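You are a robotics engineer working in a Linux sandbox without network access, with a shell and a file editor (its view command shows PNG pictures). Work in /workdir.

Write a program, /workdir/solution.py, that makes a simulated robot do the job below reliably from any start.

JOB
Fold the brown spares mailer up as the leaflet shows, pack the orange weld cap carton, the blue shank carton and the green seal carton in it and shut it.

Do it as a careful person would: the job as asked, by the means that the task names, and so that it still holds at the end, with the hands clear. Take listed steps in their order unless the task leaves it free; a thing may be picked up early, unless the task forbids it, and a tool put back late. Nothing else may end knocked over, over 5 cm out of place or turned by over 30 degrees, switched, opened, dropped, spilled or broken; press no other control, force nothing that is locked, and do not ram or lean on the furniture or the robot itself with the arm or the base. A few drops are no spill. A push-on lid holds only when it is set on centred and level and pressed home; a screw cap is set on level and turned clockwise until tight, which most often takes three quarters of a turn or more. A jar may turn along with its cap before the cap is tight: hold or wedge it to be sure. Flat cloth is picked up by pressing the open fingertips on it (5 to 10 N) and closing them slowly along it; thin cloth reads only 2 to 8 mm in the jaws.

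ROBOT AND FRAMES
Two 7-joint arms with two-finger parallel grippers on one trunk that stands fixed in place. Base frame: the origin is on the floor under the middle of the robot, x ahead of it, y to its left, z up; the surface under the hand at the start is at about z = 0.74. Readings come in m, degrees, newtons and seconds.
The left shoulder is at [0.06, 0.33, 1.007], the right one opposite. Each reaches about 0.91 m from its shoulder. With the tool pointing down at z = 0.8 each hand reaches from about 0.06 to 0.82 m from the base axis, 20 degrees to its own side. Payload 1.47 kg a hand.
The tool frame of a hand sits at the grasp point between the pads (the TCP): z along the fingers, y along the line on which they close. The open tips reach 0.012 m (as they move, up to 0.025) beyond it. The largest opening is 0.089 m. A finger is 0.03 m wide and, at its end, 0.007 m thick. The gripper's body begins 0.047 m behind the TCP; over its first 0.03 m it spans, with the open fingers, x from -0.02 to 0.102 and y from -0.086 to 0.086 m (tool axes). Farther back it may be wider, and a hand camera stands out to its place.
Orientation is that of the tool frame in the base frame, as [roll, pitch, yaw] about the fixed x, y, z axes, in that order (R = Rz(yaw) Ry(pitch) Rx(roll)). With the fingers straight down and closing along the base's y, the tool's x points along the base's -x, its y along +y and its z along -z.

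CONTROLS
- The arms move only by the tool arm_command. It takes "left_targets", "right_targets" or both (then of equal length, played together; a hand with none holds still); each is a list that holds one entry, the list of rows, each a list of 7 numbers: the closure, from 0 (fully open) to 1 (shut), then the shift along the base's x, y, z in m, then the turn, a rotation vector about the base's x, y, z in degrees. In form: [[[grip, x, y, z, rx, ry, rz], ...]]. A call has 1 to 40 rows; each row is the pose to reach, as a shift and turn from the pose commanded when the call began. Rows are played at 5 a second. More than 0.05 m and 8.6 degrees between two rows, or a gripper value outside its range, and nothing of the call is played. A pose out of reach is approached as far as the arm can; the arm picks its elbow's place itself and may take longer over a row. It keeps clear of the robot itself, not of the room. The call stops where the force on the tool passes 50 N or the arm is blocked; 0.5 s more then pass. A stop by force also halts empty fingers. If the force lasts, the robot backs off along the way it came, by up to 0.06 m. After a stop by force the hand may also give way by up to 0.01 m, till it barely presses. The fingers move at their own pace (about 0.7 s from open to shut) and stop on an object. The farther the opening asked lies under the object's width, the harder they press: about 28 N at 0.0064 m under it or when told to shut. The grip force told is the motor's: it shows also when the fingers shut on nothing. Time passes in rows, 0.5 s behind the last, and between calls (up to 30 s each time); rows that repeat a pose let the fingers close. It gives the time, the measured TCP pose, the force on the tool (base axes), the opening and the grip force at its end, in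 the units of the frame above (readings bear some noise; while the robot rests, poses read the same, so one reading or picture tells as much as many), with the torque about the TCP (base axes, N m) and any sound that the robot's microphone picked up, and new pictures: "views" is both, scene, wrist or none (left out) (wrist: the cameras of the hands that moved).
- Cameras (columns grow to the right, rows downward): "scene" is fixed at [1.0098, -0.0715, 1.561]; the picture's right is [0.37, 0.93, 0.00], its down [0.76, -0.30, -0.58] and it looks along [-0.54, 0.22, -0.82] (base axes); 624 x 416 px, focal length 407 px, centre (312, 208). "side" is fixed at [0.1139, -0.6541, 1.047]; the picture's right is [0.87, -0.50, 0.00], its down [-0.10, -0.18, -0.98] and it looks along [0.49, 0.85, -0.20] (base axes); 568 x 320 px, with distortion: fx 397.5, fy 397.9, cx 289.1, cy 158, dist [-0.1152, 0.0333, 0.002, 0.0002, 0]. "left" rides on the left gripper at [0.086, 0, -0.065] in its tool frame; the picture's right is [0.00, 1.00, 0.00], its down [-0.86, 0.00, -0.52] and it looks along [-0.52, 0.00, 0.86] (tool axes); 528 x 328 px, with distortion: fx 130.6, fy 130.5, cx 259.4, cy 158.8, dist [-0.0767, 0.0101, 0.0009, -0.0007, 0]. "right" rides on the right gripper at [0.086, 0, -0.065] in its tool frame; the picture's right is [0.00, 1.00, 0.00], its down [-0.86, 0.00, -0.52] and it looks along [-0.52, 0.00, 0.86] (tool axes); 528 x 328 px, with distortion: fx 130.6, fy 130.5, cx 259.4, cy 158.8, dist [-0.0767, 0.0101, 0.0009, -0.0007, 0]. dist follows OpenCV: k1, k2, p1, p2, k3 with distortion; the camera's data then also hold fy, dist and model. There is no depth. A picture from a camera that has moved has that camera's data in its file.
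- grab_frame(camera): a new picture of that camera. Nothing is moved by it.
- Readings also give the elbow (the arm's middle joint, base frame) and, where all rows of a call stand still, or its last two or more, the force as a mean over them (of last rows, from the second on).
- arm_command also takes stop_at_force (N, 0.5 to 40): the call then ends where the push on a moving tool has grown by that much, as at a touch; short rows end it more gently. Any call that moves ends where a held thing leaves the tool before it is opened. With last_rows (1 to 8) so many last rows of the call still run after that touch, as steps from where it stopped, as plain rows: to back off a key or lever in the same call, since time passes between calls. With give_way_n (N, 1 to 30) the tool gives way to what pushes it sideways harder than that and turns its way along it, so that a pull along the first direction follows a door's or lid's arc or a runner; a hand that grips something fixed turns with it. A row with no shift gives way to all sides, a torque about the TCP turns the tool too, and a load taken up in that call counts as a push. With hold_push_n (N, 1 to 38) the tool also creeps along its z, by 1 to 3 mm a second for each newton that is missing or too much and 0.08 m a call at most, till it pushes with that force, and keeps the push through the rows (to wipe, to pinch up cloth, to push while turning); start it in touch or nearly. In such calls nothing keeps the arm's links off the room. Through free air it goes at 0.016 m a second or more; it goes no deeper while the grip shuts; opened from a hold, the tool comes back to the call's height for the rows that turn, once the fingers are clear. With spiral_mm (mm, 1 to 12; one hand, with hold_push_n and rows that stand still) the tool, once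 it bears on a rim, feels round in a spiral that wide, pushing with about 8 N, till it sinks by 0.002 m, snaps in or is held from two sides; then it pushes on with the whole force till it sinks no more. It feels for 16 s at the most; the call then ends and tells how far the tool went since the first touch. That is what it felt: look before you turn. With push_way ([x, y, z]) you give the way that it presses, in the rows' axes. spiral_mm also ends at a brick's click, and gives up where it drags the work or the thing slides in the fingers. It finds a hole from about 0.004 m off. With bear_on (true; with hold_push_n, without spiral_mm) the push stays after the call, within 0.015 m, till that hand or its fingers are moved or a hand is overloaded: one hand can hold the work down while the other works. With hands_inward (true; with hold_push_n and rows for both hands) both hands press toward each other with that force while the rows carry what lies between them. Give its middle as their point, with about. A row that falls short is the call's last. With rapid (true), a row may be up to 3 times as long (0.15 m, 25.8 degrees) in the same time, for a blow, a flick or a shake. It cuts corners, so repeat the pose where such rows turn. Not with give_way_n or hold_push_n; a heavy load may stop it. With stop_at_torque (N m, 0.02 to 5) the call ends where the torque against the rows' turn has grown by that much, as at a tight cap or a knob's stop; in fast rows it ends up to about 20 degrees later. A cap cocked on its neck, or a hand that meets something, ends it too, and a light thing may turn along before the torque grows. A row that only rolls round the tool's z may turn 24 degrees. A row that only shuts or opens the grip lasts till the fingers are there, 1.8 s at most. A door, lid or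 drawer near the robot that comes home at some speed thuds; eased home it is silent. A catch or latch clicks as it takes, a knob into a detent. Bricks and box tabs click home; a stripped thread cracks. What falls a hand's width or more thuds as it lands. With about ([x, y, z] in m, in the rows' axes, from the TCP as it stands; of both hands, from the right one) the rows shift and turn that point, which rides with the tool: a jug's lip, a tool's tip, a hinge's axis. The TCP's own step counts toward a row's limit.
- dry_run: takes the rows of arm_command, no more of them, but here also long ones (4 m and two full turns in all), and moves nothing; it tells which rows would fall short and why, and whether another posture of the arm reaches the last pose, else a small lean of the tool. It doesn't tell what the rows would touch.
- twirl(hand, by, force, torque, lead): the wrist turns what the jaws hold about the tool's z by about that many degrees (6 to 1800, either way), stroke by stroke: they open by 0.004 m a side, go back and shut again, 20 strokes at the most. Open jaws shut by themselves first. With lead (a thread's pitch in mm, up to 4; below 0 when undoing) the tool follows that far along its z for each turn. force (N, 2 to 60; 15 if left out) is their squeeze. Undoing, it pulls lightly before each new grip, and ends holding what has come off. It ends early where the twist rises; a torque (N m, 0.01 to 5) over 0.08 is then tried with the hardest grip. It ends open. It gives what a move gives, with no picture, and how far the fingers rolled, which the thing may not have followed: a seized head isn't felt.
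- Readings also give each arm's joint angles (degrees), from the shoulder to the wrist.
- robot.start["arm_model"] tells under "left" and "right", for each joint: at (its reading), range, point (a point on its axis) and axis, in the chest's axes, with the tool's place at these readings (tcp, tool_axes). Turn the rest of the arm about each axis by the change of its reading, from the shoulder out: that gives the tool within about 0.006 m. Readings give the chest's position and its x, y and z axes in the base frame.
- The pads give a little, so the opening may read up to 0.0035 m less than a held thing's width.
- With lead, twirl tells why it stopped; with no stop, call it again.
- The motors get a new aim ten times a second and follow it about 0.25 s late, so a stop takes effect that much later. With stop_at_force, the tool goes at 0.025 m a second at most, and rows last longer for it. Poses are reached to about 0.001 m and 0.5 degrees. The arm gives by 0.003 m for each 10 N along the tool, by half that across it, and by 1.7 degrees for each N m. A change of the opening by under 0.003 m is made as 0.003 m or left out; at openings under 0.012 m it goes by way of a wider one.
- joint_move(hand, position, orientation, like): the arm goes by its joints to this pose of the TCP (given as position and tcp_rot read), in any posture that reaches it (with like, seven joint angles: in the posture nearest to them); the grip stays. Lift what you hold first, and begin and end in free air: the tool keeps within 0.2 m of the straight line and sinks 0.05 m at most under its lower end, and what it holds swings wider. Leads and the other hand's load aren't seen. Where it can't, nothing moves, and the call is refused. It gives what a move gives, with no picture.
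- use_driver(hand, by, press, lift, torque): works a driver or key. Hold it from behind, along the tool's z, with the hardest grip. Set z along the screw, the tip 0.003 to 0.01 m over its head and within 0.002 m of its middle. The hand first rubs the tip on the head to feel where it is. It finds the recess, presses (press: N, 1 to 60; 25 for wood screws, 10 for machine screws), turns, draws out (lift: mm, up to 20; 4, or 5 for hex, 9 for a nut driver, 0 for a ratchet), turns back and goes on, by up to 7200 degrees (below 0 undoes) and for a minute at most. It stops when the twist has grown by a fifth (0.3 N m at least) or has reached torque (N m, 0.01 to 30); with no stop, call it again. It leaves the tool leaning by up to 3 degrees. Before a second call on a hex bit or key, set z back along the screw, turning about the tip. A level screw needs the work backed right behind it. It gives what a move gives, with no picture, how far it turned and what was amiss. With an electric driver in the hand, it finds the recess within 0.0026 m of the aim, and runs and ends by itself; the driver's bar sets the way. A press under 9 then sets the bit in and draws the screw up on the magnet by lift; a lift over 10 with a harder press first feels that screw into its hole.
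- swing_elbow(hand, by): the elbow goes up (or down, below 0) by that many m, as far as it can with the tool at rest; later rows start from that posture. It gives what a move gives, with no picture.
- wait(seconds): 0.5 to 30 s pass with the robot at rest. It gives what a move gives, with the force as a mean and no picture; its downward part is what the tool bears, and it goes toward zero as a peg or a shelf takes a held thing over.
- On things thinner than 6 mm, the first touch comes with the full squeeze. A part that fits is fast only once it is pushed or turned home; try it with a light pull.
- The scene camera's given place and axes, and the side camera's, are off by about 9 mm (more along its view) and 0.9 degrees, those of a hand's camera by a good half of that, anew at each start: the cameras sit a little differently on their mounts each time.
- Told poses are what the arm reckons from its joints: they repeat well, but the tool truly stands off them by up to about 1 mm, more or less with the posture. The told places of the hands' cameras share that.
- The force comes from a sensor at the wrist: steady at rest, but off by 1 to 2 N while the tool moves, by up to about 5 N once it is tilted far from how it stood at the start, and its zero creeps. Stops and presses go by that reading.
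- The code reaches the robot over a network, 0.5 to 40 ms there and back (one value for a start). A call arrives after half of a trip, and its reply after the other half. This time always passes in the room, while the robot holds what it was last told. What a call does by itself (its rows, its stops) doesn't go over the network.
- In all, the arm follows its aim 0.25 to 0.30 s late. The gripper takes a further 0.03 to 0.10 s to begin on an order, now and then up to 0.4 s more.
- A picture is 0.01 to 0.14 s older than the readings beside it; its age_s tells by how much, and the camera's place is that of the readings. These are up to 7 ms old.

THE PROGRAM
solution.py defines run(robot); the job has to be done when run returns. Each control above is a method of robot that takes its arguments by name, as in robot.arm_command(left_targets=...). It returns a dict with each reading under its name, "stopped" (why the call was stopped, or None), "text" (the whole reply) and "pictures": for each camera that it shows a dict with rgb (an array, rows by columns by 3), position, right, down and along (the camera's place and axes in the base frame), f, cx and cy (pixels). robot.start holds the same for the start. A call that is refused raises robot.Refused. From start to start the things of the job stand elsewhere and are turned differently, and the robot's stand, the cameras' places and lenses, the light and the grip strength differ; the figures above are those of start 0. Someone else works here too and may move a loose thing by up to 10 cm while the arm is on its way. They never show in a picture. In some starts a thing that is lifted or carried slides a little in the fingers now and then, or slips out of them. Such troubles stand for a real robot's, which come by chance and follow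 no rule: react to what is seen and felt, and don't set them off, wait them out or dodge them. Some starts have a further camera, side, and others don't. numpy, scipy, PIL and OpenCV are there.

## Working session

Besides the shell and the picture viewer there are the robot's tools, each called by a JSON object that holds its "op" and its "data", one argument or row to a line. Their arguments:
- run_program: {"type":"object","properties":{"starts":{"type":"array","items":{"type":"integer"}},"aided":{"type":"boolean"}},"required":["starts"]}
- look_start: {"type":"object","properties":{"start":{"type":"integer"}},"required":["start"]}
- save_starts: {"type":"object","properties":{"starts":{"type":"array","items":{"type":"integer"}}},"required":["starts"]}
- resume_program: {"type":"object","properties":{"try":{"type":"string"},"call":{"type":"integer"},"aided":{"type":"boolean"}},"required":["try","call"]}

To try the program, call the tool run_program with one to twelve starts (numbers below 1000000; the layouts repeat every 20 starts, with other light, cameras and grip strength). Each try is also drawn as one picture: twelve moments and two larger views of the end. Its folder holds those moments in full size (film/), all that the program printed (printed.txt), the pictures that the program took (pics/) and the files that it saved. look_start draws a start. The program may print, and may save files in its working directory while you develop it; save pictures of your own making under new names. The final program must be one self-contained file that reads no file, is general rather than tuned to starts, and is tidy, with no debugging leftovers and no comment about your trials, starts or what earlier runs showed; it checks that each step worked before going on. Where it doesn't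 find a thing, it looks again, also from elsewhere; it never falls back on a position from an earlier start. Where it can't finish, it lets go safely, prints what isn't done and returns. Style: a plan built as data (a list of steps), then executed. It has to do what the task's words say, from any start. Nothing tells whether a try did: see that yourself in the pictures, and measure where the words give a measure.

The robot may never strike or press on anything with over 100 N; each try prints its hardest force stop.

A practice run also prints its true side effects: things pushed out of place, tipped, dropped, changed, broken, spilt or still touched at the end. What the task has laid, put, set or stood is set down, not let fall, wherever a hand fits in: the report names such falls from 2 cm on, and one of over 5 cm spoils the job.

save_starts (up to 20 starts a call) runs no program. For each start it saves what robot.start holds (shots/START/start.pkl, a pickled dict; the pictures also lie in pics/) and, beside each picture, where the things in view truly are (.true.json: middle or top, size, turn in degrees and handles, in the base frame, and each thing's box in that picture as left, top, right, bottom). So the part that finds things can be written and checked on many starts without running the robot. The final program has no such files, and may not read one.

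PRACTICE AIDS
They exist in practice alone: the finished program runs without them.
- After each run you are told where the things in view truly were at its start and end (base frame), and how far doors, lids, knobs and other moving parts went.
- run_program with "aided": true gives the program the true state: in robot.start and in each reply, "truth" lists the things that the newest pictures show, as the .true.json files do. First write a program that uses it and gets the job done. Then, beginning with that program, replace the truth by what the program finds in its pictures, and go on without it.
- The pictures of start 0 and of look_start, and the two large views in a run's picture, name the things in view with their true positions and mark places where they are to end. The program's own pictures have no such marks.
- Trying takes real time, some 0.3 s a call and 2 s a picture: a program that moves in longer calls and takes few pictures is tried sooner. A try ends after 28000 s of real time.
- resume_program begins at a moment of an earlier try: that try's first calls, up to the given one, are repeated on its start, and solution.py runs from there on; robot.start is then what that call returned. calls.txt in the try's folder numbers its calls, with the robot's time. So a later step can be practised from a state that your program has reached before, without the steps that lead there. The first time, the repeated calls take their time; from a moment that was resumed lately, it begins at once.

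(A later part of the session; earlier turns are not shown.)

```bash
cd /workdir; cat src/motion.py src/job.py
```

```text
import re

import cv2
import numpy as np
from scipy.spatial.transform import Rotation

HANDS = ('left', 'right')
OPEN = 88.8
TABLE_TOP = 740.
SHOULDER = np.array([330, 60])
TO_BASE = np.array([[0., 1, 0], [-1, 0, 0], [0, 0, 1]])


class Trouble(Exception):
    """A step did not work."""


def cos_sin(degrees):
    return np.array([np.cos(np.radians(degrees)), np.sin(np.radians(degrees))])


def turned(points, degrees):
    c, s = cos_sin(degrees)
    return np.asarray(points, float) @ np.array([[c, s], [-s, c]])


def wrap(degrees, period=360):
    return (degrees + period / 2) % period - period / 2


def attitude(cam, lean):
    """Tool axes: fingers down, camera toward azimuth cam, body leaning by the vector lean."""
    tilt = Rotation.from_rotvec([-lean[1], lean[0], 0], degrees=True)
    return (tilt * Rotation.from_euler('z', cam, degrees=True)).as_matrix() * [1, -1, -1]


def tip_reach(width):
    """How far the finger tips stand beyond the TCP at this opening."""
    return np.sqrt(55 ** 2 - (width / 2 - 9) ** 2) - 29.9


def pose(x, y, z, cam, lean=(0, 0), width=0):
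    """A hand's pose: the point midway between its tips, its attitude and its opening."""
    return np.array([x, y, z, cam, *lean, width], float)


def standing(x, y, z, cam, lean=(0, 0), width=0):
    """The pose whose lowest tip corner is at height z."""
    up = np.abs(attitude(cam, lean)[2])
    return pose(x, y, z + 15 * up[0] + (width / 2 + 7) * up[1], cam, lean, width)


def shifted(p, x=0, y=0, z=0, width=None):
    q = p + [x, y, z, 0, 0, 0, 0]
    q[6] = p[6] if width is None else width
    return q


def mirrored(p, side):
    """A pose written for the right side of the box, on the side +1 (right) or -1 (left)."""
    return p if side > 0 else p * [-1, 1, 1, -1, -1, 1, 1] + [0, 0, 0, 180, 0, 0, 0]


def placed(p, frame):
    """A pose given in a frame (x, y, yaw), in the table's frame."""
    return np.array([*(turned(p[:2], frame[2]) + frame[:2]), p[2], p[3] + frame[2],
                     *turned(p[4:6], frame[2]), p[6]])


def inverse(frame):
    return np.array([*-turned(frame[:2], -frame[2]), -frame[2]])


def bearing_and_roll(hand, p):
    """The angles of the arm's first and last joint with the elbow up and the hand upright at p."""
    side = 1 if hand == 'right' else -1
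    bearing = np.degrees(np.arctan2(SHOULDER[0] - side * p[0], p[1] - SHOULDER[1]))
    return bearing, bearing + (90 - p[3]) * side


class Arms:
    """Moves the hands through poses in the table's frame: mm, x to the right, y ahead, z from the top."""

    def __init__(self, robot):
        self.robot = robot
        self.reply = robot.start
        self.top = TABLE_TOP
        self.clicks = 0
        self.aim = {h: self.measured(h, 270 if h == 'right' else -90) for h in HANDS}

    def tcp(self, p):
        axes = TO_BASE @ attitude(p[3], p[4:6])
        return (TO_BASE @ p[:3] + [0, 0, self.top] - axes[:, 2] * tip_reach(p[6])) / 1000, axes

    def width(self, hand):
        return self.reply[hand + '_grip_width'] * 1000

    def force(self, hand):
        return TO_BASE.T @ self.reply.get(hand + '_mean force', self.reply[hand + '_ft_force'])

    def measured(self, hand, cam=None, width=None):
        cam = self.aim[hand][3] if cam is None else cam
        width = self.width(hand) if width is None else width
        axes = TO_BASE.T @ Rotation.from_euler('xyz', self.reply[hand + '_tcp_rot'], degrees=True).as_matrix()
        tip = TO_BASE.T @ self.reply[hand + '_position'] * 1000 + axes[:, 2] * tip_reach(width)
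        out = np.hypot(*axes[:2, 2])
        lean = -axes[:2, 2] * np.degrees(np.arctan2(out, -axes[2, 2])) / max(out, 1e-9)
        flat = attitude(0, lean).T @ axes[:, 0]
        return pose(*tip - [0, 0, self.top], cam + wrap(np.degrees(np.arctan2(-flat[1], flat[0])) - cam), lean, width)

    def take_stock(self):
        """In free air: where a hand is not at the pose that it was sent to, goes on from where it is."""
        for hand in HANDS:
            seen = self.measured(hand, width=self.aim[hand][6])
            if np.abs(seen - self.aim[hand]).max() > 2.5:
                self.aim[hand] = seen

    def rows(self, paths, speed, hold):
        count = max(map(len, paths.values()))
        paths = {h: np.array([self.aim[h], *p, *[p[-1]] * (count - len(p))]) for h, p in paths.items()}
        rows = {h: [] for h in paths}
        for i in range(count):
            steps = [p[i + 1] - p[i] for p in paths.values()]
            n = max(max(np.linalg.norm(d[:3]) * 5 / speed, (abs(d[3]) + np.hypot(*d[4:6])) / 8) for d in steps)
            for h, p in paths.items():
                rows[h] += list(np.linspace(p[i], p[i + 1], max(1, int(np.ceil(n))) + 1)[1:])
        return {h: r + r[-1:] * hold for h, r in rows.items()}

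    def command(self, hand, rows):
        start, start_axes = self.tcp(self.aim[hand])
        out = []
        for p in rows:
            point, axes = self.tcp(p)
            turn = Rotation.from_matrix(axes @ start_axes.T).as_rotvec(degrees=True)
            out.append([float(np.clip(1 - p[6] / OPEN, 0, 1)), *(point - start).tolist(), *turn.tolist()])
        return [out]

    def move(self, paths, speed=200, hold=0, feel=None):
        """Plays the hands' paths together. With feel (N), ends at a touch and tells whether there was one."""
        rows = self.rows(paths, speed, hold)
        resting = {h: self.aim[h] for h in HANDS if h not in rows}
        options = {} if feel is None else {'stop_at_force': feel}
        while True:
            batch = {h: r[:40] for h, r in rows.items()}
            done = len(next(iter(batch.values())))
            self.reply = self.robot.arm_command(
                **{h + '_targets': self.command(h, r) for h, r in batch.items()}, **options)
            self.clicks += str(self.reply.get('heard')).count('click')
            stopped = self.reply['stopped']
            if stopped or 'short by' in self.reply['text']:
                self.aim = {h: self.measured(h, batch[h][done // 2][3] if h in batch else None,
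                                             self.aim[h][6] if feel or h not in batch else None) for h in HANDS}
                if stopped and feel:
                    return True
                if not stopped or 'held thing' not in stopped:
                    raise Trouble(stopped or 'a pose is out of reach')
                done = max(1, int(re.search(r'row (\d+)', stopped).group(1)) - 1)
                rows.update({h: [p] * len(next(iter(rows.values()))) for h, p in resting.items()})
            else:
                self.aim.update({h: r[-1] for h, r in batch.items()})
            rows = {h: r[done:] for h, r in rows.items()}
            if not next(iter(rows.values())):
                return False

    def swing(self, hand, p):
        """Goes by the joints to a pose in free air, with the elbow up and the wrist untwisted."""
        bearing, roll = bearing_and_roll(hand, p)
        point, axes = self.tcp(shifted(p, width=self.aim[hand][6]))
        self.reply = self.robot.joint_move(
            hand=hand, position=point.tolist(), like=[float(bearing), 0, 0, 115, 0, 70, float(wrap(roll))],
            orientation=Rotation.from_matrix(axes).as_euler('xyz', degrees=True).tolist())
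        self.aim[hand] = shifted(p, width=self.aim[hand][6])
from collections import namedtuple
from contextlib import suppress

from fold import *

WORK_X = -20.
REACH = 705.
MIDDLE = np.array([0, 44])
SLOTS = {'blue': (0, -15), 'green': (35, 25), 'orange': (-33, 25)}


def middle(frame):
    """The point about which the flat blank turns in the least room."""
    return frame[:2] + turned(MIDDLE, frame[2])


def footprint(frame, size):
    return turned(rim(CORNERS[[0, 2, 6, 4], :2] * size[:2], 12), frame[2]) + frame[:2]


def gap(points, others):
    return np.linalg.norm(points[:, None] - others, axis=2).min(initial=1000)


def overreach(side, point):
    """How far a point lies beyond the easy reach of an upright hand."""
    return max(0, np.hypot(*(point * [side, 1] - SHOULDER)) - REACH)


def cage(corners, frame, play, z):
    """The two hands' poses with their shut fingers in two inner corners of the flat blank."""
    c, s = np.abs(cos_sin(frame[2]))
    spots = frame[:2] + turned(corners + np.sign(corners) * [play + 15 * c + 7 * s, play + 15 * s + 7 * c], frame[2])
    return [standing(*spot, z, 90 - 90 * side, (0, -overreach(side, spot) / 3.5)) for side, spot in zip((-1, 1), spots)]


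class Job(Folder):
    """Finds the things, brings the blank to the table's edge and carries the cartons."""

    def __init__(self, robot):
        super().__init__(robot)
        self.cartons = {}
        self.parking = np.zeros((0, 2))
        self.carrier = None
        self.right_end = None

    def views(self, hands=HANDS):
        return [View(h, self.robot.grab_frame(camera=h)['pictures'][h], self.arms.top) for h in hands]

    def either_side(self, x, y, z, out, cam=0, lean=0):
        """Brings the open hands to either side of a point and takes their pictures."""
        paths = {}
        for hand, side in zip(HANDS, (-1, 1)):
            p, q = self.arms.aim[hand], shifted(mirrored(pose(out, y, z, cam, (lean, 0), OPEN), side), x=x)
            high = max(p[2], z)
            paths[hand] = [shifted(p, z=max(0, min(high, 130) - p[2])), shifted(q, z=high - z), q]
        self.arms.move(paths)
        self.arms.take_stock()
        return self.views()

    def overview(self):
        return self.either_side(0, 480, 260, 270, 90) + self.either_side(0, 400, 260, 270)

    def over_blank(self, cam=0):
        x, y = middle(self.sight.box)
        return self.either_side(x, np.clip(y, 330, self.edge + 250), 120, 160, cam, 10 * (cam == 0))

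    def survey(self):
        """Finds the blank from high up, and the height of the table by touch."""
        for hand, side in sorted(zip(HANDS, (-1, 1)), key=lambda pair: -pair[1] * self.arms.aim[pair[0]][0]):
            self.arms.swing(hand, mirrored(pose(270, 400, 260, 0), side))
        views = self.overview()
        self.sight.search(views, 300, 180)
        if self.sight.fit(views, calibrate=True) < .6:
            raise Trouble('the blank is not to be seen')
        self.find_table(views)
        panels = [p.mean(0) for p in np.split(card_rims(self.sight.box, {})[0], RIM_ENDS[:-1]) if len(p) > 55]
        touch = pose(*min(panels, key=lambda p: np.hypot(p[0], p[1] - 350))[:2], 0, 0)
        self.arms.move({'right': [shifted(touch, z=140), shifted(touch, z=45)]})
        view, = self.views(['right'])
        on_card = self.sight.on_table(view, view.brown, np.array([[touch[:2]]])).item() > .5
        felt = self.arms.move({'right': [shifted(touch, z=-30)]}, speed=15, feel=4)
        top = self.arms.top + self.arms.aim['right'][2] - CARD * on_card
        if not felt or abs(top - TABLE_TOP) > 15:
            raise Trouble('the table is not felt where it should be')
        self.arms.top = top
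        self.arms.aim = {h: self.arms.measured(h) for h in HANDS}

    def find_table(self, views):
        front = self.sight.table_edge(views, (0, -1), np.arange(-480., -150), np.arange(-400., 300, 5))
        if front is None:
            raise Trouble("the table's edge is not to be seen")
        self.edge = -front
        self.right_end = self.sight.table_edge(views, (1, 0), np.arange(250., 700), self.edge + np.arange(10., 350, 5)) or 500

    def calibrate(self):
        """Finds how the cameras sit on the hands from views of the blank, and then the table's edge and the cartons."""
        high = self.overview()
        self.sight.search(high, 120, 36)
        low = self.over_blank(90) + self.over_blank()
        if self.sight.fit(high + low, calibrate=True, reaches=(8, 8, 5, 3, 2, 2)) < .8:
            return False
        self.find_table(high + low)
        return all(self.spot(high + low, name) for name in CARTONS)

    def spot(self, views, name, near=None):
        """Looks for a carton in these views, on the whole table or near a point."""
        bounds = ([-620, self.edge - 10], [self.right_end + 10, self.edge + 480]) if near is None else (near - 125, near + 125)
        found = self.sight.find_carton(views, name, bounds)
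        if found is None or found[0] > 9:
            return False
        frame, size = found[1:]
        before = self.cartons.get(name, [frame])[0][2]
        self.cartons[name] = np.array([*frame[:2], before + wrap(frame[2] - before, 180)]), size
        return True

    def look(self, expected=None):
        """Finds the mailer again from close by and measures its creases, of which some are expected at new angles."""
        before, expected = self.sight.angles, expected or {}
        for attempt in range(4):
            box, self.sight.angles = self.sight.box, {**before, **expected}
            if attempt == 2:
                self.sight.search(self.overview(), 200, 45 if self.sight.angles else 180)
            views = self.beside_box() if self.sight.angles else self.over_blank()
            share = self.sight.measure(views, before, expected)
            self.looked(views, share)
            if share > .7 and np.hypot(*(self.sight.box - box)[:2]) < 20:
                return views
        raise Trouble('the mailer is not to be seen')

    def beside_box(self):
        if max(abs(self.aim(h)[0]) < 150 or abs(self.aim(h)[3] - cam) > 40 for h, cam in zip(HANDS, (180, 0))):
            self.stand_by(180, 0)
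        x, y, _ = self.sight.box
        tall = self.sight.angles.get('tuck', 0) > 40 > self.sight.angles.get('lid', 0)
        return self.either_side(x, max(y, 300), 230 if tall else 110, 170, 0, 10)

    def room(self, points):
        """How far these points lie outside of where the blank will pass and the hands will work."""
        outline = card_rims(self.sight.box, {})[0][::3, :2]
        way = np.linspace(0, self.turning_point() - middle(self.sight.box), 8)
        return min(gap(points, np.vstack(outline + way[:, None])) - 35, np.abs(points[:, 0] - WORK_X).min() - 270)

    def turning_point(self):
        return np.array([WORK_X, max(self.edge + 150, 360)])

    def others(self, name):
        return np.vstack([footprint(*carton) for other, carton in self.cartons.items() if other != name])

    def misplaced(self, name):
        """Whether a carton is in the way, or is not easy to take where it lies."""
        frame, size = self.cartons[name]
        points = footprint(frame, size)
        return gap(frame[None, :2], self.parking) > 12 and (
            self.room(points) < 0 or gap(points, self.others(name)) < 35 or frame[1] > self.edge + 250
            or np.hypot(abs(frame[0]) - SHOULDER[0], frame[1] - SHOULDER[1]) > 570)

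    def hand_for(self, name):
        return HANDS[int(self.cartons[name][0][0] > self.sight.box[0])]

    def grip(self, name, turn, lean=0):
        """The pose that holds a carton, with the camera turned so far from its long side."""
        frame, size = self.cartons[name]
        span = size[0] if turn % 180 else size[1]
        return placed(pose(0, 0, max(size[2] - 13, 10), turn, lean * cos_sin(turn), span), frame)

    def awkward(self, name, hand, turn, lean):
        """Twist of the wrist, turn from where the hand is, a finger on a neighbour, the camera near the leaflet."""
        grip = self.grip(name, turn, lean)
        fingers = grip[:2] + turned([(x, y * (grip[6] / 2 + 14)) for x in (-15, 15) for y in (-1, 1)], grip[3])
        roll = abs(bearing_and_roll(hand, grip)[1])
        return (roll + 20 * max(0, roll - 150) + abs(grip[3] - self.arms.aim[hand][3]) / 5
                + 500 * (gap(fingers, self.others(name)) < 14)
                + 3 * max(0, grip[1] + (112 + 1.7 * lean) * cos_sin(grip[3])[1] - self.edge - 390))

    def take(self, name, hand, turns, lean=0):
        """Looks at a carton from just above, grips it lightly and lifts it. Returns the pose that held it."""
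        height = 65
        for _ in range(5):
            turn = min(turns, key=lambda t: self.awkward(name, hand, t, lean))
            grip, now = self.grip(name, turn, lean), self.arms.aim[hand]
            self.arms.move({hand: [shifted(now, z=max(0, 110 - now[2])), np.r_[grip[:2], 120, now[3:6], OPEN],
                                   shifted(grip, z=height, width=OPEN)]})
            if self.spot(self.views([hand]), name, grip[:2]):
                self.spotted(name)
                if np.abs(self.grip(name, turn, lean) - grip).max() < 7:
                    break
            elif height == 65:
                height = 100
            else:
                self.spot(self.overview(), name)
                raise Trouble(f'the {name} carton is not where it was')
        else:
            raise Trouble(f'the {name} carton is not seen well')
        grip = self.grip(name, turn, lean)
        wide, tight = grip[6] + 16, grip[6] - 3
        self.arms.move({hand: [shifted(grip, z=24, width=wide)]}, speed=80)
        if self.arms.move({hand: [shifted(grip, width=wide)]}, feel=5):
            raise Trouble(f'a finger met something at the {name} carton')
        self.arms.move({hand: [shifted(grip, width=tight)]}, hold=3)
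        self.note('gripped', (hand,))
        self.carrier = hand
        self.carry(name, hand, [shifted(grip, z=36, width=tight)])
        return shifted(grip, width=tight)

    def carry(self, name, hand, path):
        self.arms.move({hand: path}, speed=120)
        if self.arms.reply[hand + '_grip_force'] < 2:
            self.carrier = None
            raise Trouble(f'the {name} carton is not in the hand')

    def put(self, name, hand, place):
        """Lowers the carton till it touches, lets go, and looks at it."""
        self.carry(name, hand, [shifted(place, z=14)])
        self.arms.move({hand: [shifted(place, z=-1.5)]}, speed=15, feel=3)
        self.note('put', (hand,))
        self.carrier = None
        free = shifted(self.arms.aim[hand], z=1.5, width=place[6] + 12)
        self.arms.move({hand: [shifted(free, width=place[6]), free]}, hold=2)
        self.arms.move({hand: [shifted(free, z=70)]}, speed=80)
        self.arms.take_stock()
        self.spot(self.views([hand]), name, place[:2])
        self.spotted(name)

    def park(self, name):
        """Sets a carton down on the nearest free spot at the side of the table."""
        def crowded(spot):
            points = footprint(spot, size)
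            return max(0, 12 - self.room(points), 55 - gap(points, self.others(name)))

        hand = self.hand_for(name)
        frame, size = self.cartons[name]
        spots = [np.array([x, y, 90]) for y in np.arange(self.edge + 70, min(self.edge + 275, 590), 25)
                 for x in (range(-460, -300, 20) if hand == 'left' else range(260, int(self.right_end) - 30, 10))]
        spot = min(spots, key=lambda s: 100 * crowded(s) + np.hypot(*(s - frame)[:2]))
        if crowded(spot) > 35:
            raise Trouble(f'there is no room for the {name} carton')
        self.either_side(0, 400, 130, 300)
        grip = self.take(name, hand, range(-540, 541, 180 if size[0] > 70 else 90))
        place = np.r_[spot[:2], grip[2], 90 + wrap(round(grip[3] - self.cartons[name][0][2]), 180), grip[4:]]
        self.carry(name, hand, [shifted(place, z=36)])
        self.put(name, hand, place)
        self.parking = np.vstack([self.parking, spot[:2]])

    def slide(self, corners, frames):
        """Sets a finger on the table in each of two inner corners of the flat blank, and slides it through the frames."""
        def go(stations, speed, feel=None):
            return self.arms.move(dict(zip(HANDS, zip(*[cage(corners, *s) for s in stations]))), speed, feel=feel)

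        first, last = frames[0], frames[-1]
        go([(first, 12, 100), (first, 12, 32)], 200)
        if go([(first, 12, 5)], 25, feel=5):
            raise Trouble('a finger met something beside the blank')
        go([(first, 10, -2.2), (first, 1.2, -2.2)], 20)
        go([(frame, 1.2, -2.2) for frame in frames], 35)
        go([(last, 6, 1), (last, 8, 70)], 100)
        self.sight.box = last

    def stroke(self, diagonal, goal):
        """The way toward the goal with the fingers on one diagonal of the blank: its drawbacks, corners and frames."""
        def off_table(frame, pairs, play, margin):
            return max(0, self.edge + margin - min(p[1] for pair in pairs for p in cage(pair, frame, play, 0)))

        box = self.sight.box
        line = wrap(box[2] + 21 * diagonal, 180)
        end = np.clip(0, box[2] - line - 65, box[2] - line + 65)
        corners = np.outer([-1, 1], [140.5, 52 * diagonal]) * np.sign(cos_sin(box[2] + 21 * diagonal)[0])
        centre = self.turning_point() if abs(box[2]) > 15 else middle(goal)
        frames = [np.array([*(centre - turned(MIDDLE, a)), a]) for a in np.linspace(box[2], end, int(abs(box[2] - end) / 5) + 2)]
        frames = [f + [0, off_table(f, [corners, corners * [1, -1]] if end else [corners], 1.2, 17), 0] for f in frames]
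        lean = max(abs(p[5]) for p in cage(corners, box, 12, 0))
        unsafe = off_table(box, [corners], 12, 0) > 0 or abs(line) > 85
        return (unsafe, lean > 10, abs(end), abs(line) > 40, -diagonal * box[2]), corners, [box] + frames + [goal] * int(end == 0)

    def at_edge(self, fold):
        """Moves cartons aside, turns and slides the blank till its front wall overhangs the table's edge, and folds."""
        goal = np.array([WORK_X, self.edge + BASE_Y + WALL - (6 if self.cramped else 20), 0])
        for _ in range(12):
            views = self.look()
            box = self.sight.box
            if np.all(np.abs(box - goal + [0, HOOK_X * np.radians(box[2]), 0]) < [15, 1.8 if self.cramped else 4, 2]):
                return fold(self)
            for name, (frame, _) in self.cartons.items():
                if self.misplaced(name):
                    self.spot(views, name, frame[:2])
            in_the_way = [name for name in CARTONS if self.misplaced(name)]
            if in_the_way:
                self.park(in_the_way[0])
            elif np.all(np.abs(box - goal) < [15, 40, 5]):
                behind = np.sign(box[1] - goal[1])
                self.slide(np.array([[-146, 49.8 * behind], [146, 49.8 * behind]]), [box, np.array([box[0], goal[1], 0])])
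            else:
                self.slide(*min((self.stroke(diagonal, goal + [0, 8, 0]) for diagonal in (1, -1)), key=lambda s: s[0])[1:])
        raise Trouble("the blank does not come to the table's edge")

    def pack(self, name):
        """Lays a carton in its place in the box, with the hand leaning away from the lid."""
        hand = self.hand_for(name)
        side = 1 if hand == 'right' else -1
        across = CARTONS[name][0] > 70
        self.stand_by(180, 0)
        grip = self.take(name, hand, range(-540 if across else -450, 541, 180), 0 if across else 20)
        cam, lean = (0, (0, -9)) if across else (270, (0, -20))
        slot = pose(side * SLOTS[name][0], SLOTS[name][1], CARD + grip[2] + 2 * across, cam, lean, grip[6])
        outside = pose(220, -40, grip[2] + 40, cam * 2 / 3, (-20 * (not across), 0), grip[6])
        over = [np.r_[160, -40, slot[2] + 62, slot[3:]], np.r_[slot[0], -15, slot[2] + 62, slot[3:]], shifted(slot, z=62)]
        outside, slot, *over = [placed(mirrored(p, side), self.sight.box) for p in (outside, slot, *over)]
        self.carry(name, hand, [np.r_[grip[:2], outside[2:]], outside] + over)
        self.put(name, hand, slot)
        self.go(**{hand: [shifted(self.aim(hand), y=-30, z=20), shifted(self.aim(hand), x=side * 150, y=-40, z=20)]})
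        return self.packed(name)

    def packed(self, name):
        frame, size = self.cartons[name]
        points = turned(footprint(frame, size) - self.sight.box[:2], -self.sight.box[2])
        return size[2] < 45 and np.all(np.abs(points - [0, 4]) < [76, 45])

    def let_go(self):
        """Sets down what is carried, opens the fingers a little and draws the hands back along their length."""
        self.arms.aim = {h: self.arms.measured(h, width=p[6] if h == self.carrier else None) for h, p in self.arms.aim.items()}
        with suppress(Trouble, self.robot.Refused):
            if self.carrier:
                p = self.arms.aim[self.carrier]
                self.arms.move({self.carrier: [shifted(p, z=5 - p[2])]}, feel=3)
            self.arms.move({h: [shifted(p, width=min(OPEN, p[6] + 12 * (p[6] > 2)))] for h, p in self.arms.aim.items()}, hold=2)
        self.carrier = None
        with suppress(Trouble, self.robot.Refused):
            self.arms.move({h: [shifted(p, *attitude(p[3], p[4:6])[:, 2] * -70 * (p[2] < 200))]
                            for h, p in self.arms.aim.items()}, speed=60)

    def carry_out(self, step):
        """Does a step and checks it, again if need be. Tells whether it worked."""
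        for _ in range(3):
            worked = False
            try:
                worked = step.action(self, *step.args) is not False
            except (Trouble, self.robot.Refused) as trouble:
                print(f'{step.what}: {trouble}')
                self.let_go()
            if step.creases is not None:
                self.look({crease: aim for crease, (aim, _, _) in step.creases.items()})
                worked &= all(low <= self.sight.angles[c] <= high for c, (_, low, high) in step.creases.items())
            if worked:
                return True
        return False


Step = namedtuple('Step', 'what action args creases', defaults=((), None))
SIDES = {'right': 1, 'left': -1}

PLAN = [
    Step('find the blank and the table', Job.survey),
    Step('calibrate the cameras and find the cartons', Job.calibrate),
    Step('crease the back wall', Job.at_edge, (Job.crease_back,), {'back': (40, 25, 110)}),
    Step('stand the front wall up', Job.at_edge, (Job.stand_front,), {'front': (85, 70, 105)}),
    Step('stand the back wall up', Job.stand_back, (), {'back': (85, 70, 105)}),
    Step('push the box away from the edge', Job.square_up, (), {}),
    *[Step(f'fold the {word} ears in', Job.fold_ears, (side,),
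           {('front ear', side): (85, 60, 130), ('back ear', side): (85, 60, 130)}) for word, side in SIDES.items()],
    *[Step(f'roll the {word} side wall over its ears', Job.roll_side, (side,),
           {('outer', side): (90, 80, 100), ('top', side): (92, 0, 180), ('inner', side): (87, 0, 180)}) for word, side in reversed(SIDES.items())],
    *[Step(f'pack the {name} carton', Job.pack, (name,), {}) for name in CARTONS],
    Step('fold the tuck flap', Job.fold_tuck, (), {'tuck': (80, 70, 100)}),
    *[Step(f'fold the {word} wing', Job.fold_wing, (side,), {('wing', side): (90, 84, 104)}) for word, side in SIDES.items()],
    Step('shut the lid', Job.shut, (), {'lid': (90, 85, 130)}),
]
```

```bash
cd /workdir; cat src/blank.py src/fold.py
```

```text
from motion import *

CARD = 2.5
HINGE_Z = 1.4
BASE_X, BASE_Y = 93.3, 54.1
WALL = 50.5
EAR_X = 90.
LID_Y, TUCK_Y = 105.1, 209.7
WING_X = 82.


def make_panels():
    """The flat blank in its own frame (mm; y toward the lid): for each panel its parent, crease and outline."""
    def strip(half, y0, y1):
        return [(-half, y0), (half, y0), (half, y1), (-half, y1)]

    panels = {
        'base': (None, (0, 0), (1, 0), strip(BASE_X, -BASE_Y, BASE_Y)),
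        'front': ('base', (0, -BASE_Y), (0, -1), strip(EAR_X, -BASE_Y - WALL, -BASE_Y)),
        'back': ('base', (0, BASE_Y), (0, 1), strip(EAR_X, BASE_Y, LID_Y)),
        'lid': ('back', (0, LID_Y), (0, 1), strip(WING_X, LID_Y, TUCK_Y)),
        'tuck': ('lid', (0, TUCK_Y), (0, 1), [(-79, TUCK_Y), (79, TUCK_Y), (79, 234), (73, 248), (59, 254),
                                              (-59, 254), (-73, 248), (-79, 234)]),
    }
    ear = np.array([(90, 56.5), (140.5, 56.5), (140.5, 85), (115, 101.5), (90, 103)])
    for side in (1, -1):
        for name, parent, outline in (
                ('front ear', 'front', ear * [1, -1]), ('back ear', 'back', ear),
                ('wing', 'lid', [(WING_X, 108), (96, 113), (108, 127), (124, 152), (124, 188), (WING_X, 202)]),
                ('outer', 'base', [(BASE_X, -54), (144.4, -54), (144.4, 54), (BASE_X, 54)]),
                ('top', ('outer', side), [(144.4, -51), (151.2, -51), (151.2, 51), (144.4, 51)]),
                ('inner', ('top', side), [(151.2, -51), (200, -48), (200, 48), (151.2, 51)])):
            outline = np.multiply(outline, [side, 1])
            panels[name, side] = parent, outline[0], (side, 0), outline
    return panels


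PANELS = make_panels()


def panel_places(angles):
    """Each panel's turn and shift from its flat place, for the given angles of the creases."""
    places = {None: (np.eye(3), np.zeros(3))}
    for name, (parent, crease, out, _) in PANELS.items():
        axes, shift = places[parent]
        fold = cv2.Rodrigues(np.radians(angles.get(name, 0.)) * np.array([out[1], -out[0], 0.]))[0]
        pivot = np.array([*crease, HINGE_Z])
        places[name] = axes @ fold, shift + axes @ (pivot - fold @ pivot)
    return places
from sight import *

DWELL = 30
HOOK_X = 55.
STAND_Y = 160.


def pushing(angle, length, lean, depth, near=7, far=-7):
    """Where the tips stand (outward, up; from the hinge) when a finger holds a panel at angle by its free edge.

    The hand leans outward by lean. The finger's two faces are near and far ahead of the hand's middle,
    and it reaches depth past the edge."""
    along, normal = cos_sin(angle), cos_sin(angle - 90)
    shank, ahead = cos_sin(90 - lean), cos_sin(180 - lean)
    tip = length * along + CARD / 2 * normal - depth * (shank if angle < 90 - lean else along)
    return tip + normal * max(0, (near - far) * normal @ ahead) - near * ahead + [0, HINGE_Z]


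def girth(cam, lean, direction):
    """How far the shut finger tips stand out from their middle in a direction."""
    return np.abs(direction @ attitude(cam, lean)[:2, :2]) @ [15, 7]


def astride(x, z, width):
    """The pose with a finger on either side of the right wall."""
    return pose(x, -8, z, 270, (0, -5), width)


class Folder:
    """The hands' work on the card, written in the mailer's own frame."""

    def __init__(self, robot):
        self.robot, self.arms, self.sight = robot, Arms(robot), Sight()
        self.edge = None

    @property
    def cramped(self):
        """Whether only a steep finger fits between the table's edge and the robot's stand."""
        return self.edge < STAND_Y + 62

    def go(self, speed=200, hold=0, feel=None, side=1, **paths):
        """Moves hands in the box's frame. For side -1, paths and hands are mirrored."""
        paths = {h if side > 0 else HANDS[h == 'left']:
                 [placed(mirrored(p, side), self.sight.box) for p in np.atleast_2d(path)] for h, path in paths.items()}
        return self.arms.move(paths, speed, hold, feel)

    def aim(self, hand, side=1):
        return mirrored(placed(self.arms.aim[hand if side > 0 else HANDS[hand == 'left']], inverse(self.sight.box)), side)

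    def rise(self, hand, z, side=1):
        p = self.aim(hand, side)
        return shifted(p, z=max(0, z - p[2]))

    def stand_by(self, left, right, side=1):
        """Brings the hands to either side of the box, with their cameras toward these azimuths."""
        for hand in HANDS:
            if abs(self.arms.reply[hand + '_joint angles'][2]) > 60:
                p = self.arms.aim[hand]
                high = pose(-270 if hand == 'left' else 270, self.sight.box[1], 260, p[3], width=p[6])
                self.arms.move({hand: [shifted(p, z=max(0, 110 - p[2])), shifted(high, z=-130), high]})
                self.arms.swing(hand, high)
        self.go(side=side, **{h: [self.rise(h, 110, side), pose(x, 0, 110, self.aim(h, side)[3], width=self.aim(h, side)[6]),
                                  pose(x, 0, 110, cam)] for h, x, cam in (('left', -250, left), ('right', 250, right))})
        self.arms.take_stock()

    def hold_down(self, p, side=1):
        """Presses the left hand (mirrored: the right) on the card with its tips."""
        self.go(left=shifted(p, z=25), side=side)
        inward = placed(mirrored(pose(-330, 60, 0, 0), side), inverse(self.sight.box))[:2] * [side, 1] - p[:2]
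        self.go(left=[shifted(p, z=4), p, shifted(p, *3.5 * inward / np.hypot(*inward), -11)], speed=40, hold=1, side=side)

    def hold_chain(self, side):
        self.hold_down(standing(-172, 0, CARD, 180, (-20, 0), 80), side)

    def bearing(self, angle, hinge, length):
        """The pose in which the nearer finger bears the free edge of the card, turned up by angle about y = hinge."""
        steep, wide = (self.cramped * np.interp(length * np.radians(angle), rise, [1, 0]) for rise in ([3, 24], [24, 42]))
        lean, width = 35 - 20 * steep, 30 + 36 * wide
        out, up = pushing(angle, length, lean, np.interp(angle, [30, 90], [16, 11]) - 3 * steep, -width / 2, -width / 2 - 7)
        return pose(HOOK_X, hinge - out + 2.5 * steep, up, 180, (0, -lean), width)

    def way_under(self):
        """The way from above to under the edge that overhangs the table."""
        steps = [(-12, 50), (-11.4, 10.6), (-6.4, 10.1), (-3, 0), (0, 0)] if self.cramped else [(-22, 50), (-18, -2), (0, -1)]
        return [shifted(self.bearing(0, -BASE_Y, WALL), y=y, z=z) for y, z in steps]

    def hook_under(self, holder):
        """The left hand holds the card down, the right gets a finger under the front wall's edge."""
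        way = self.way_under()
        self.stand_by(90, 180)
        self.go(left=shifted(holder, z=70), right=[pose(150, -60, 90, 180), way[0]])
        self.hold_down(holder)
        self.go(right=way[1:], speed=15 if self.cramped else 60)
        self.note('hooked')

    def crease_back(self):
        """Holds the back wall down and tips the base up by its overhanging front edge."""
        def tipped(*angles):
            return [self.bearing(a, BASE_Y, 2 * BASE_Y + WALL) for a in angles]

        holder = standing(-30, 73, CARD, 90, (0, 28), OPEN)
        self.hook_under(holder)
        self.go(right=tipped(*range(0, 17, 2)), speed=30)
        self.note('lifted')
        self.go(right=tipped(*range(20, 89, 4)), speed=100)
        self.note('tipped')
        self.go(right=tipped(*range(84, 35, -6)))
        self.go(left=[shifted(holder, z=30), pose(-30, 85, 120, 90, (0, 5), OPEN)])
        self.note('holder off')
        self.go(right=tipped(32, 26, 20), speed=100)
        self.go(right=tipped(*range(16, 0, -2)) + self.way_under()[-2::-1], speed=40)

    def stand_front(self):
        """Holds the base down, lifts the front wall by its edge and folds it over, so that it springs back upright."""
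        def raised(*angles):
            return [self.bearing(a, -BASE_Y, WALL) for a in angles]

        def pushed(angle, reach, depth=0):
            out, up = pushing(angle, reach, 25, depth)
            return pose(HOOK_X, -BASE_Y - out, up, 180, (0, -25))

        self.hook_under(standing(-36, 17, CARD, 90, (0, -4), OPEN))
        self.go(right=raised(*range(0, 106, 5)), speed=30)
        self.note('raised')
        back = raised(85, 70, 55, 48)
        self.go(right=back + [shifted(back[-1], y=-25, z=25)])
        over = [pushed(a, WALL, 12) for a in (40, 50, 60, 75, 90, 105, 120)] + [pushed(140, 38), pushed(160, 35)]
        self.go(right=[shifted(over[0], y=-25, z=15), shifted(over[0], y=-12)], hold=2)
        self.go(right=over + [pushed(166, 35)], speed=60, hold=DWELL)
        self.note('pressed')
        self.go(right=over[:2:-1] + [shifted(over[3], y=-15, z=30), pose(130, -90, 130, 180)], speed=120)
        self.go(left=self.rise('left', 130))

    def stand_back(self):
        """Holds a side panel down and folds the lid and back wall over, so that they spring back upright."""
        def pushed(angle, reach):
            out, up = reach * cos_sin(angle) + CARD / 2 * cos_sin(angle - 90)
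            far = np.interp(reach, [60, 176], [0, 1])
            return pose(80 * far - 40, BASE_Y + out + 7, HINGE_Z + up - (24 if angle <= 90 else 0), 0,
                        (15 * far, 10 - 10 * far))

        self.stand_by(180, 0)
        self.hold_chain(1)
        up = [pushed(a, 200) for a in range(30, 91, 10)]
        over = [pushed(a, 176) for a in (100, 110, 122)] + [pushed(126, 110), pushed(124, 46), pushed(145, 42)]
        self.go(right=[shifted(up[0], x=120, y=12, z=60), shifted(up[0], y=12, z=60), shifted(up[0], y=12)])
        self.go(right=up + over, speed=150)
        self.go(right=pushed(168, 38), speed=40, hold=DWELL)
        self.note('pressed')
        self.go(right=over[::-1] + up[:-4:-1] + [shifted(up[-3], y=10, z=45), shifted(up[-3], x=170, y=10, z=45)])
        self.go(left=self.rise('left', 70), right=pose(210, 0, 70, 0))

    def square_up(self):
        """Pushes the box away from the edge by its front wall, which also sets it straight."""
        def both(y, z):
            return dict(left=pose(-68, y, z, 180, (-5, 0)), right=pose(68, y, z, 0, (5, 0)))

        self.stand_by(180, 0)
        self.go(**both(-86, 85))
        self.go(**both(-86, 14), speed=60)
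        self.sight.box = np.array([self.sight.box[0], max(self.sight.box[1] + 14, 400), 0])
        self.go(**both(-69, 14), speed=50)
        self.go(**both(-86, 85))

    def fold_ears(self, side):
        """Holds the far side panel down and folds the two ears over, keeping clear of the lid's wing."""
        def pushed(end, angle, cam, lean):
            along, normal = cos_sin(angle) * [1, -end], cos_sin(angle - 90) * [1, -end]
            spot = np.interp(angle, [0, 90], [41, 34]) * along + (girth(cam, lean, normal) + CARD / 2) * normal
            return pose(*spot + [EAR_X, end * (BASE_Y + 3)], 24, cam, lean)

        angles = range(0, 145, 12)
        back = [pushed(1, a, 8, (34, np.interp(a, [0, 110], [0, -28]))) for a in angles]
        front = [pushed(-1, a, 25, (4, -4)) for a in angles]
        self.stand_by(180, 8, side)
        self.hold_chain(side)
        for path, y in ((back, 34), (front, -38)):
            self.go(right=[shifted(path[0], x=70, y=y, z=55), shifted(path[0], x=60, y=y, z=10)], side=side)
            self.go(right=[shifted(path[0], y=y)] + path, speed=70, hold=DWELL, side=side)
            self.note('pressed')
            self.go(right=path[:3:-1] + [shifted(path[4], x=50, z=20), shifted(path[4], x=70, z=60)], speed=120, side=side)
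        self.go(left=self.rise('left', 90, side), side=side)

    def roll_side(self, side):
        """Grips the far side, lifts the box to get a finger under the side panel, and rolls that over the ears."""
        def pushed(hinge, length, angle, lean, cam):
            half = girth(cam, (0, 0), [1, 0])
            out, up = np.add(hinge, pushing(angle, length, lean, 14, half, -half))
            return pose(out, -8, up, cam, (lean, 0))

        grip = pose(-EAR_X, 0, 18, -90, (0, -8))
        start = pushed((BASE_X, 0), 106.7, 18, 38, 200)
        self.stand_by(-90, 200, side)
        self.go(left=shifted(grip, z=60, width=34), right=shifted(start, x=35, z=70), side=side)
        self.go(left=shifted(grip, width=34), right=shifted(start, x=35), speed=50, side=side)
        self.go(left=grip, hold=3, side=side)
        self.go(left=shifted(grip, z=-10), speed=20, hold=2, side=side)
        self.go(left=shifted(grip, z=10) + [0, 0, 0, 0, -6, 0, 0], speed=50, side=side)
        self.go(right=start, speed=80, side=side)
        self.go(left=shifted(grip, z=-7), speed=50, side=side)
        self.go(right=[pushed((BASE_X, 0), 106.7, a, np.interp(a, [40, 85], [38, 5]), np.interp(a, [55, 95], [200, 270]))
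                       for a in range(20, 96, 5)], speed=90, side=side)
        self.go(right=shifted(self.aim('right', side), x=20, width=40), speed=25, hold=1, side=side)
        self.go(right=[shifted(pushed((BASE_X - 3, 53), 50, a, 0, 270), x=20, width=40) for a in range(105, 166, 15)],
                speed=70, side=side)
        self.go(right=[astride(78, 45, 36), astride(78, 22, 36)], speed=40, hold=10, side=side)
        self.lock_side(side)
        self.go(left=shifted(grip, z=-5), side=side)
        self.go(left=shifted(grip, z=-5, width=34), hold=2, side=side)
        self.go(left=self.rise('left', 80, side), side=side)

    def lock_side(self, side):
        """Pinches the inner wall upright, strokes it down till its tabs are in their slots, and presses it home."""
        def go(path, speed, hold=0):
            self.go(right=path, speed=speed, hold=hold, side=side)

        hand, home = HANDS[side > 0], self.arms.clicks + 2
        for _ in range(4):
            go(astride(83, 13, 26), 20)
            go([astride(89, 19, 14), astride(89.5, 22, 5)], 8, 5)
            self.note('pinch')
            if self.arms.width(hand) > 11.5:
                continue
            for z in (10, 6, 2, -2):
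                if self.arms.clicks < home and self.arms.force(hand)[2] < 32:
                    go(astride(89.5, z, 5), 10, 1)
            self.note('stroked')
            z = self.arms.measured(hand)[2]
            go(astride(89.5, z, 5), 20, 1)
            go(astride(89.5, z, 19), 20, 3)
            if self.arms.reply[hand + '_grip_force'] < .8:
                break
        else:
            raise Trouble('the inner wall does not stay upright')
        go([astride(90, 66, 30), astride(89, 66, 0)], 80, 2)
        go(astride(89, 56, 0), 40)
        for z in (42, 38, 35):
            go(astride(89, z, 0), 15, 3)
            self.note('top')
            if self.arms.clicks >= home or self.arms.force(hand)[2] > 35:
                break
        go(astride(89, 70, 0), 100)

    def fold_tuck(self, most=150):
        """Grips the lid by its left wing and folds the tuck flap over."""
        def pushed(angle):
            lean = np.interp(angle, [60, 150], [0, -28])
            out, up = pushing(90 + angle, 44, lean, 12)
            return pose(15, BASE_Y + out, TUCK_Y - BASE_Y + up, 180, (0, lean))

        grip = pose(-72, BASE_Y, 97, 180, (-50, 0))
        outside = shifted(grip, x=-70, z=58, width=44)
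        path = [pushed(a) for a in np.linspace(0, most, 12)]
        self.stand_by(180, 180)
        self.go(left=outside, right=[pose(250, 0, 240, 180), shifted(path[0], y=25, z=50)])
        self.go(left=shifted(grip, width=44), right=shifted(path[0], y=25), speed=60)
        self.go(left=grip, hold=3)
        self.note('pinched')
        self.go(right=path, speed=60, hold=DWELL)
        self.note('pressed')
        self.go(right=path[:5:-1] + [shifted(path[6], y=-10, z=60)], speed=100)
        self.go(left=shifted(grip, width=44), hold=2)
        self.go(left=outside, right=pose(250, 0, 220, 180), speed=120)

    def fold_wing(self, side, most=163):
        """Grips the front wall and folds a wing over, low down and under the tuck flap."""
        def pushed(angle):
            along, normal = cos_sin(-angle), cos_sin(90 - angle)
            cam, lean = -15, (np.interp(angle, [0, 100], [28, 45]), np.interp(angle, [20, 130], [12, -20]))
            spot = 28 * along + (girth(cam, lean, normal) + CARD / 2) * normal
            return pose(*spot + [WING_X, BASE_Y], 87, cam, lean)

        grip = pose(-50, -BASE_Y, 30, 180, (-18, -8))
        path = [pushed(a) for a in np.linspace(0, most, 12)]
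        self.stand_by(180, -15, side)
        self.go(left=shifted(grip, x=-10, y=-5, z=40, width=26), right=[shifted(path[0], x=90, y=20), shifted(path[0], x=45, y=20)], side=side)
        self.go(left=shifted(grip, width=26), right=shifted(path[0], y=20), speed=50, side=side)
        self.go(left=grip, hold=3, side=side)
        self.go(right=path[:5], speed=60, side=side)
        self.note('half')
        self.go(right=path[5:], speed=60, hold=DWELL, side=side)
        self.note('pressed')
        self.go(right=path[:4:-1] + [shifted(path[5], x=70)], speed=100, side=side)
        self.go(left=shifted(grip, width=26), hold=2, side=side)
        self.go(left=shifted(grip, x=-10, y=-5, z=40, width=26), side=side)

    def shut(self):
        """One hand presses the box down. Of the other, one finger lowers the lid and one steers the tuck flap in."""
        def outside(lid, reach, tuck=0, beyond=0):
            return ([BASE_Y, LID_Y - BASE_Y + HINGE_Z] + reach * cos_sin(90 + lid)
                    + beyond * cos_sin(90 + lid + tuck) + CARD / 2 * cos_sin(lid + tuck))

        def lowering(lid, lean, width, reach=63):
            return pose(15, *outside(lid, reach) - width / 2 * cos_sin(lean), 180, (0, -lean), width)

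        def steering(lid, tuck):
            span = outside(lid, 63) - outside(lid, TUCK_Y - LID_Y, tuck, 27)
            return lowering(lid, np.degrees(np.arctan2(span[1], span[0])), np.hypot(*span))

        holder = pose(100.5, 0, 50, 0, (30, 0), 72)
        swing = [lowering(a, np.interp(a, [0, 60], [-18, -4]), 84, np.interp(a, [0, 60], [82, 63])) for a in range(0, 61, 6)]
        self.stand_by(180, 0)
        self.go(left=[pose(-250, 0, 200, 180), shifted(swing[0], y=14, z=70)], right=[shifted(holder, x=50, z=40), shifted(holder, x=4, z=15)])
        self.go(left=shifted(swing[0], y=14), right=shifted(holder, z=3), speed=60)
        self.go(right=shifted(holder, x=-2, z=-9), speed=20, hold=1)
        self.note('held', ('left', 'right'))
        self.go(left=swing, speed=60)
        self.note('lid', ('left',))
        self.go(left=[steering(60, a) for a in range(60, 113, 4)], speed=20, hold=3)
        self.note('vee', ('left',))
        self.go(left=[steering(a, 112) for a in (64, 68, 71)], speed=20, hold=1)
        self.note('in', ('left',))
        lean, width = -self.aim('left')[5], self.aim('left')[6]
        self.go(left=[lowering(71 + i * .7, lean - i, width + 3.5 * i) for i in range(1, 12)], speed=20)
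        self.note('free', ('left',))
        self.go(left=[lowering(a, 3, width + 38.5) for a in (82, 86, 90, 93)], speed=20, hold=5)
        self.note('down', ('left',))
        self.go(left=self.rise('left', 120), speed=60)
        self.go(right=[shifted(holder, z=5), shifted(holder, x=50, z=60)], speed=60)
```

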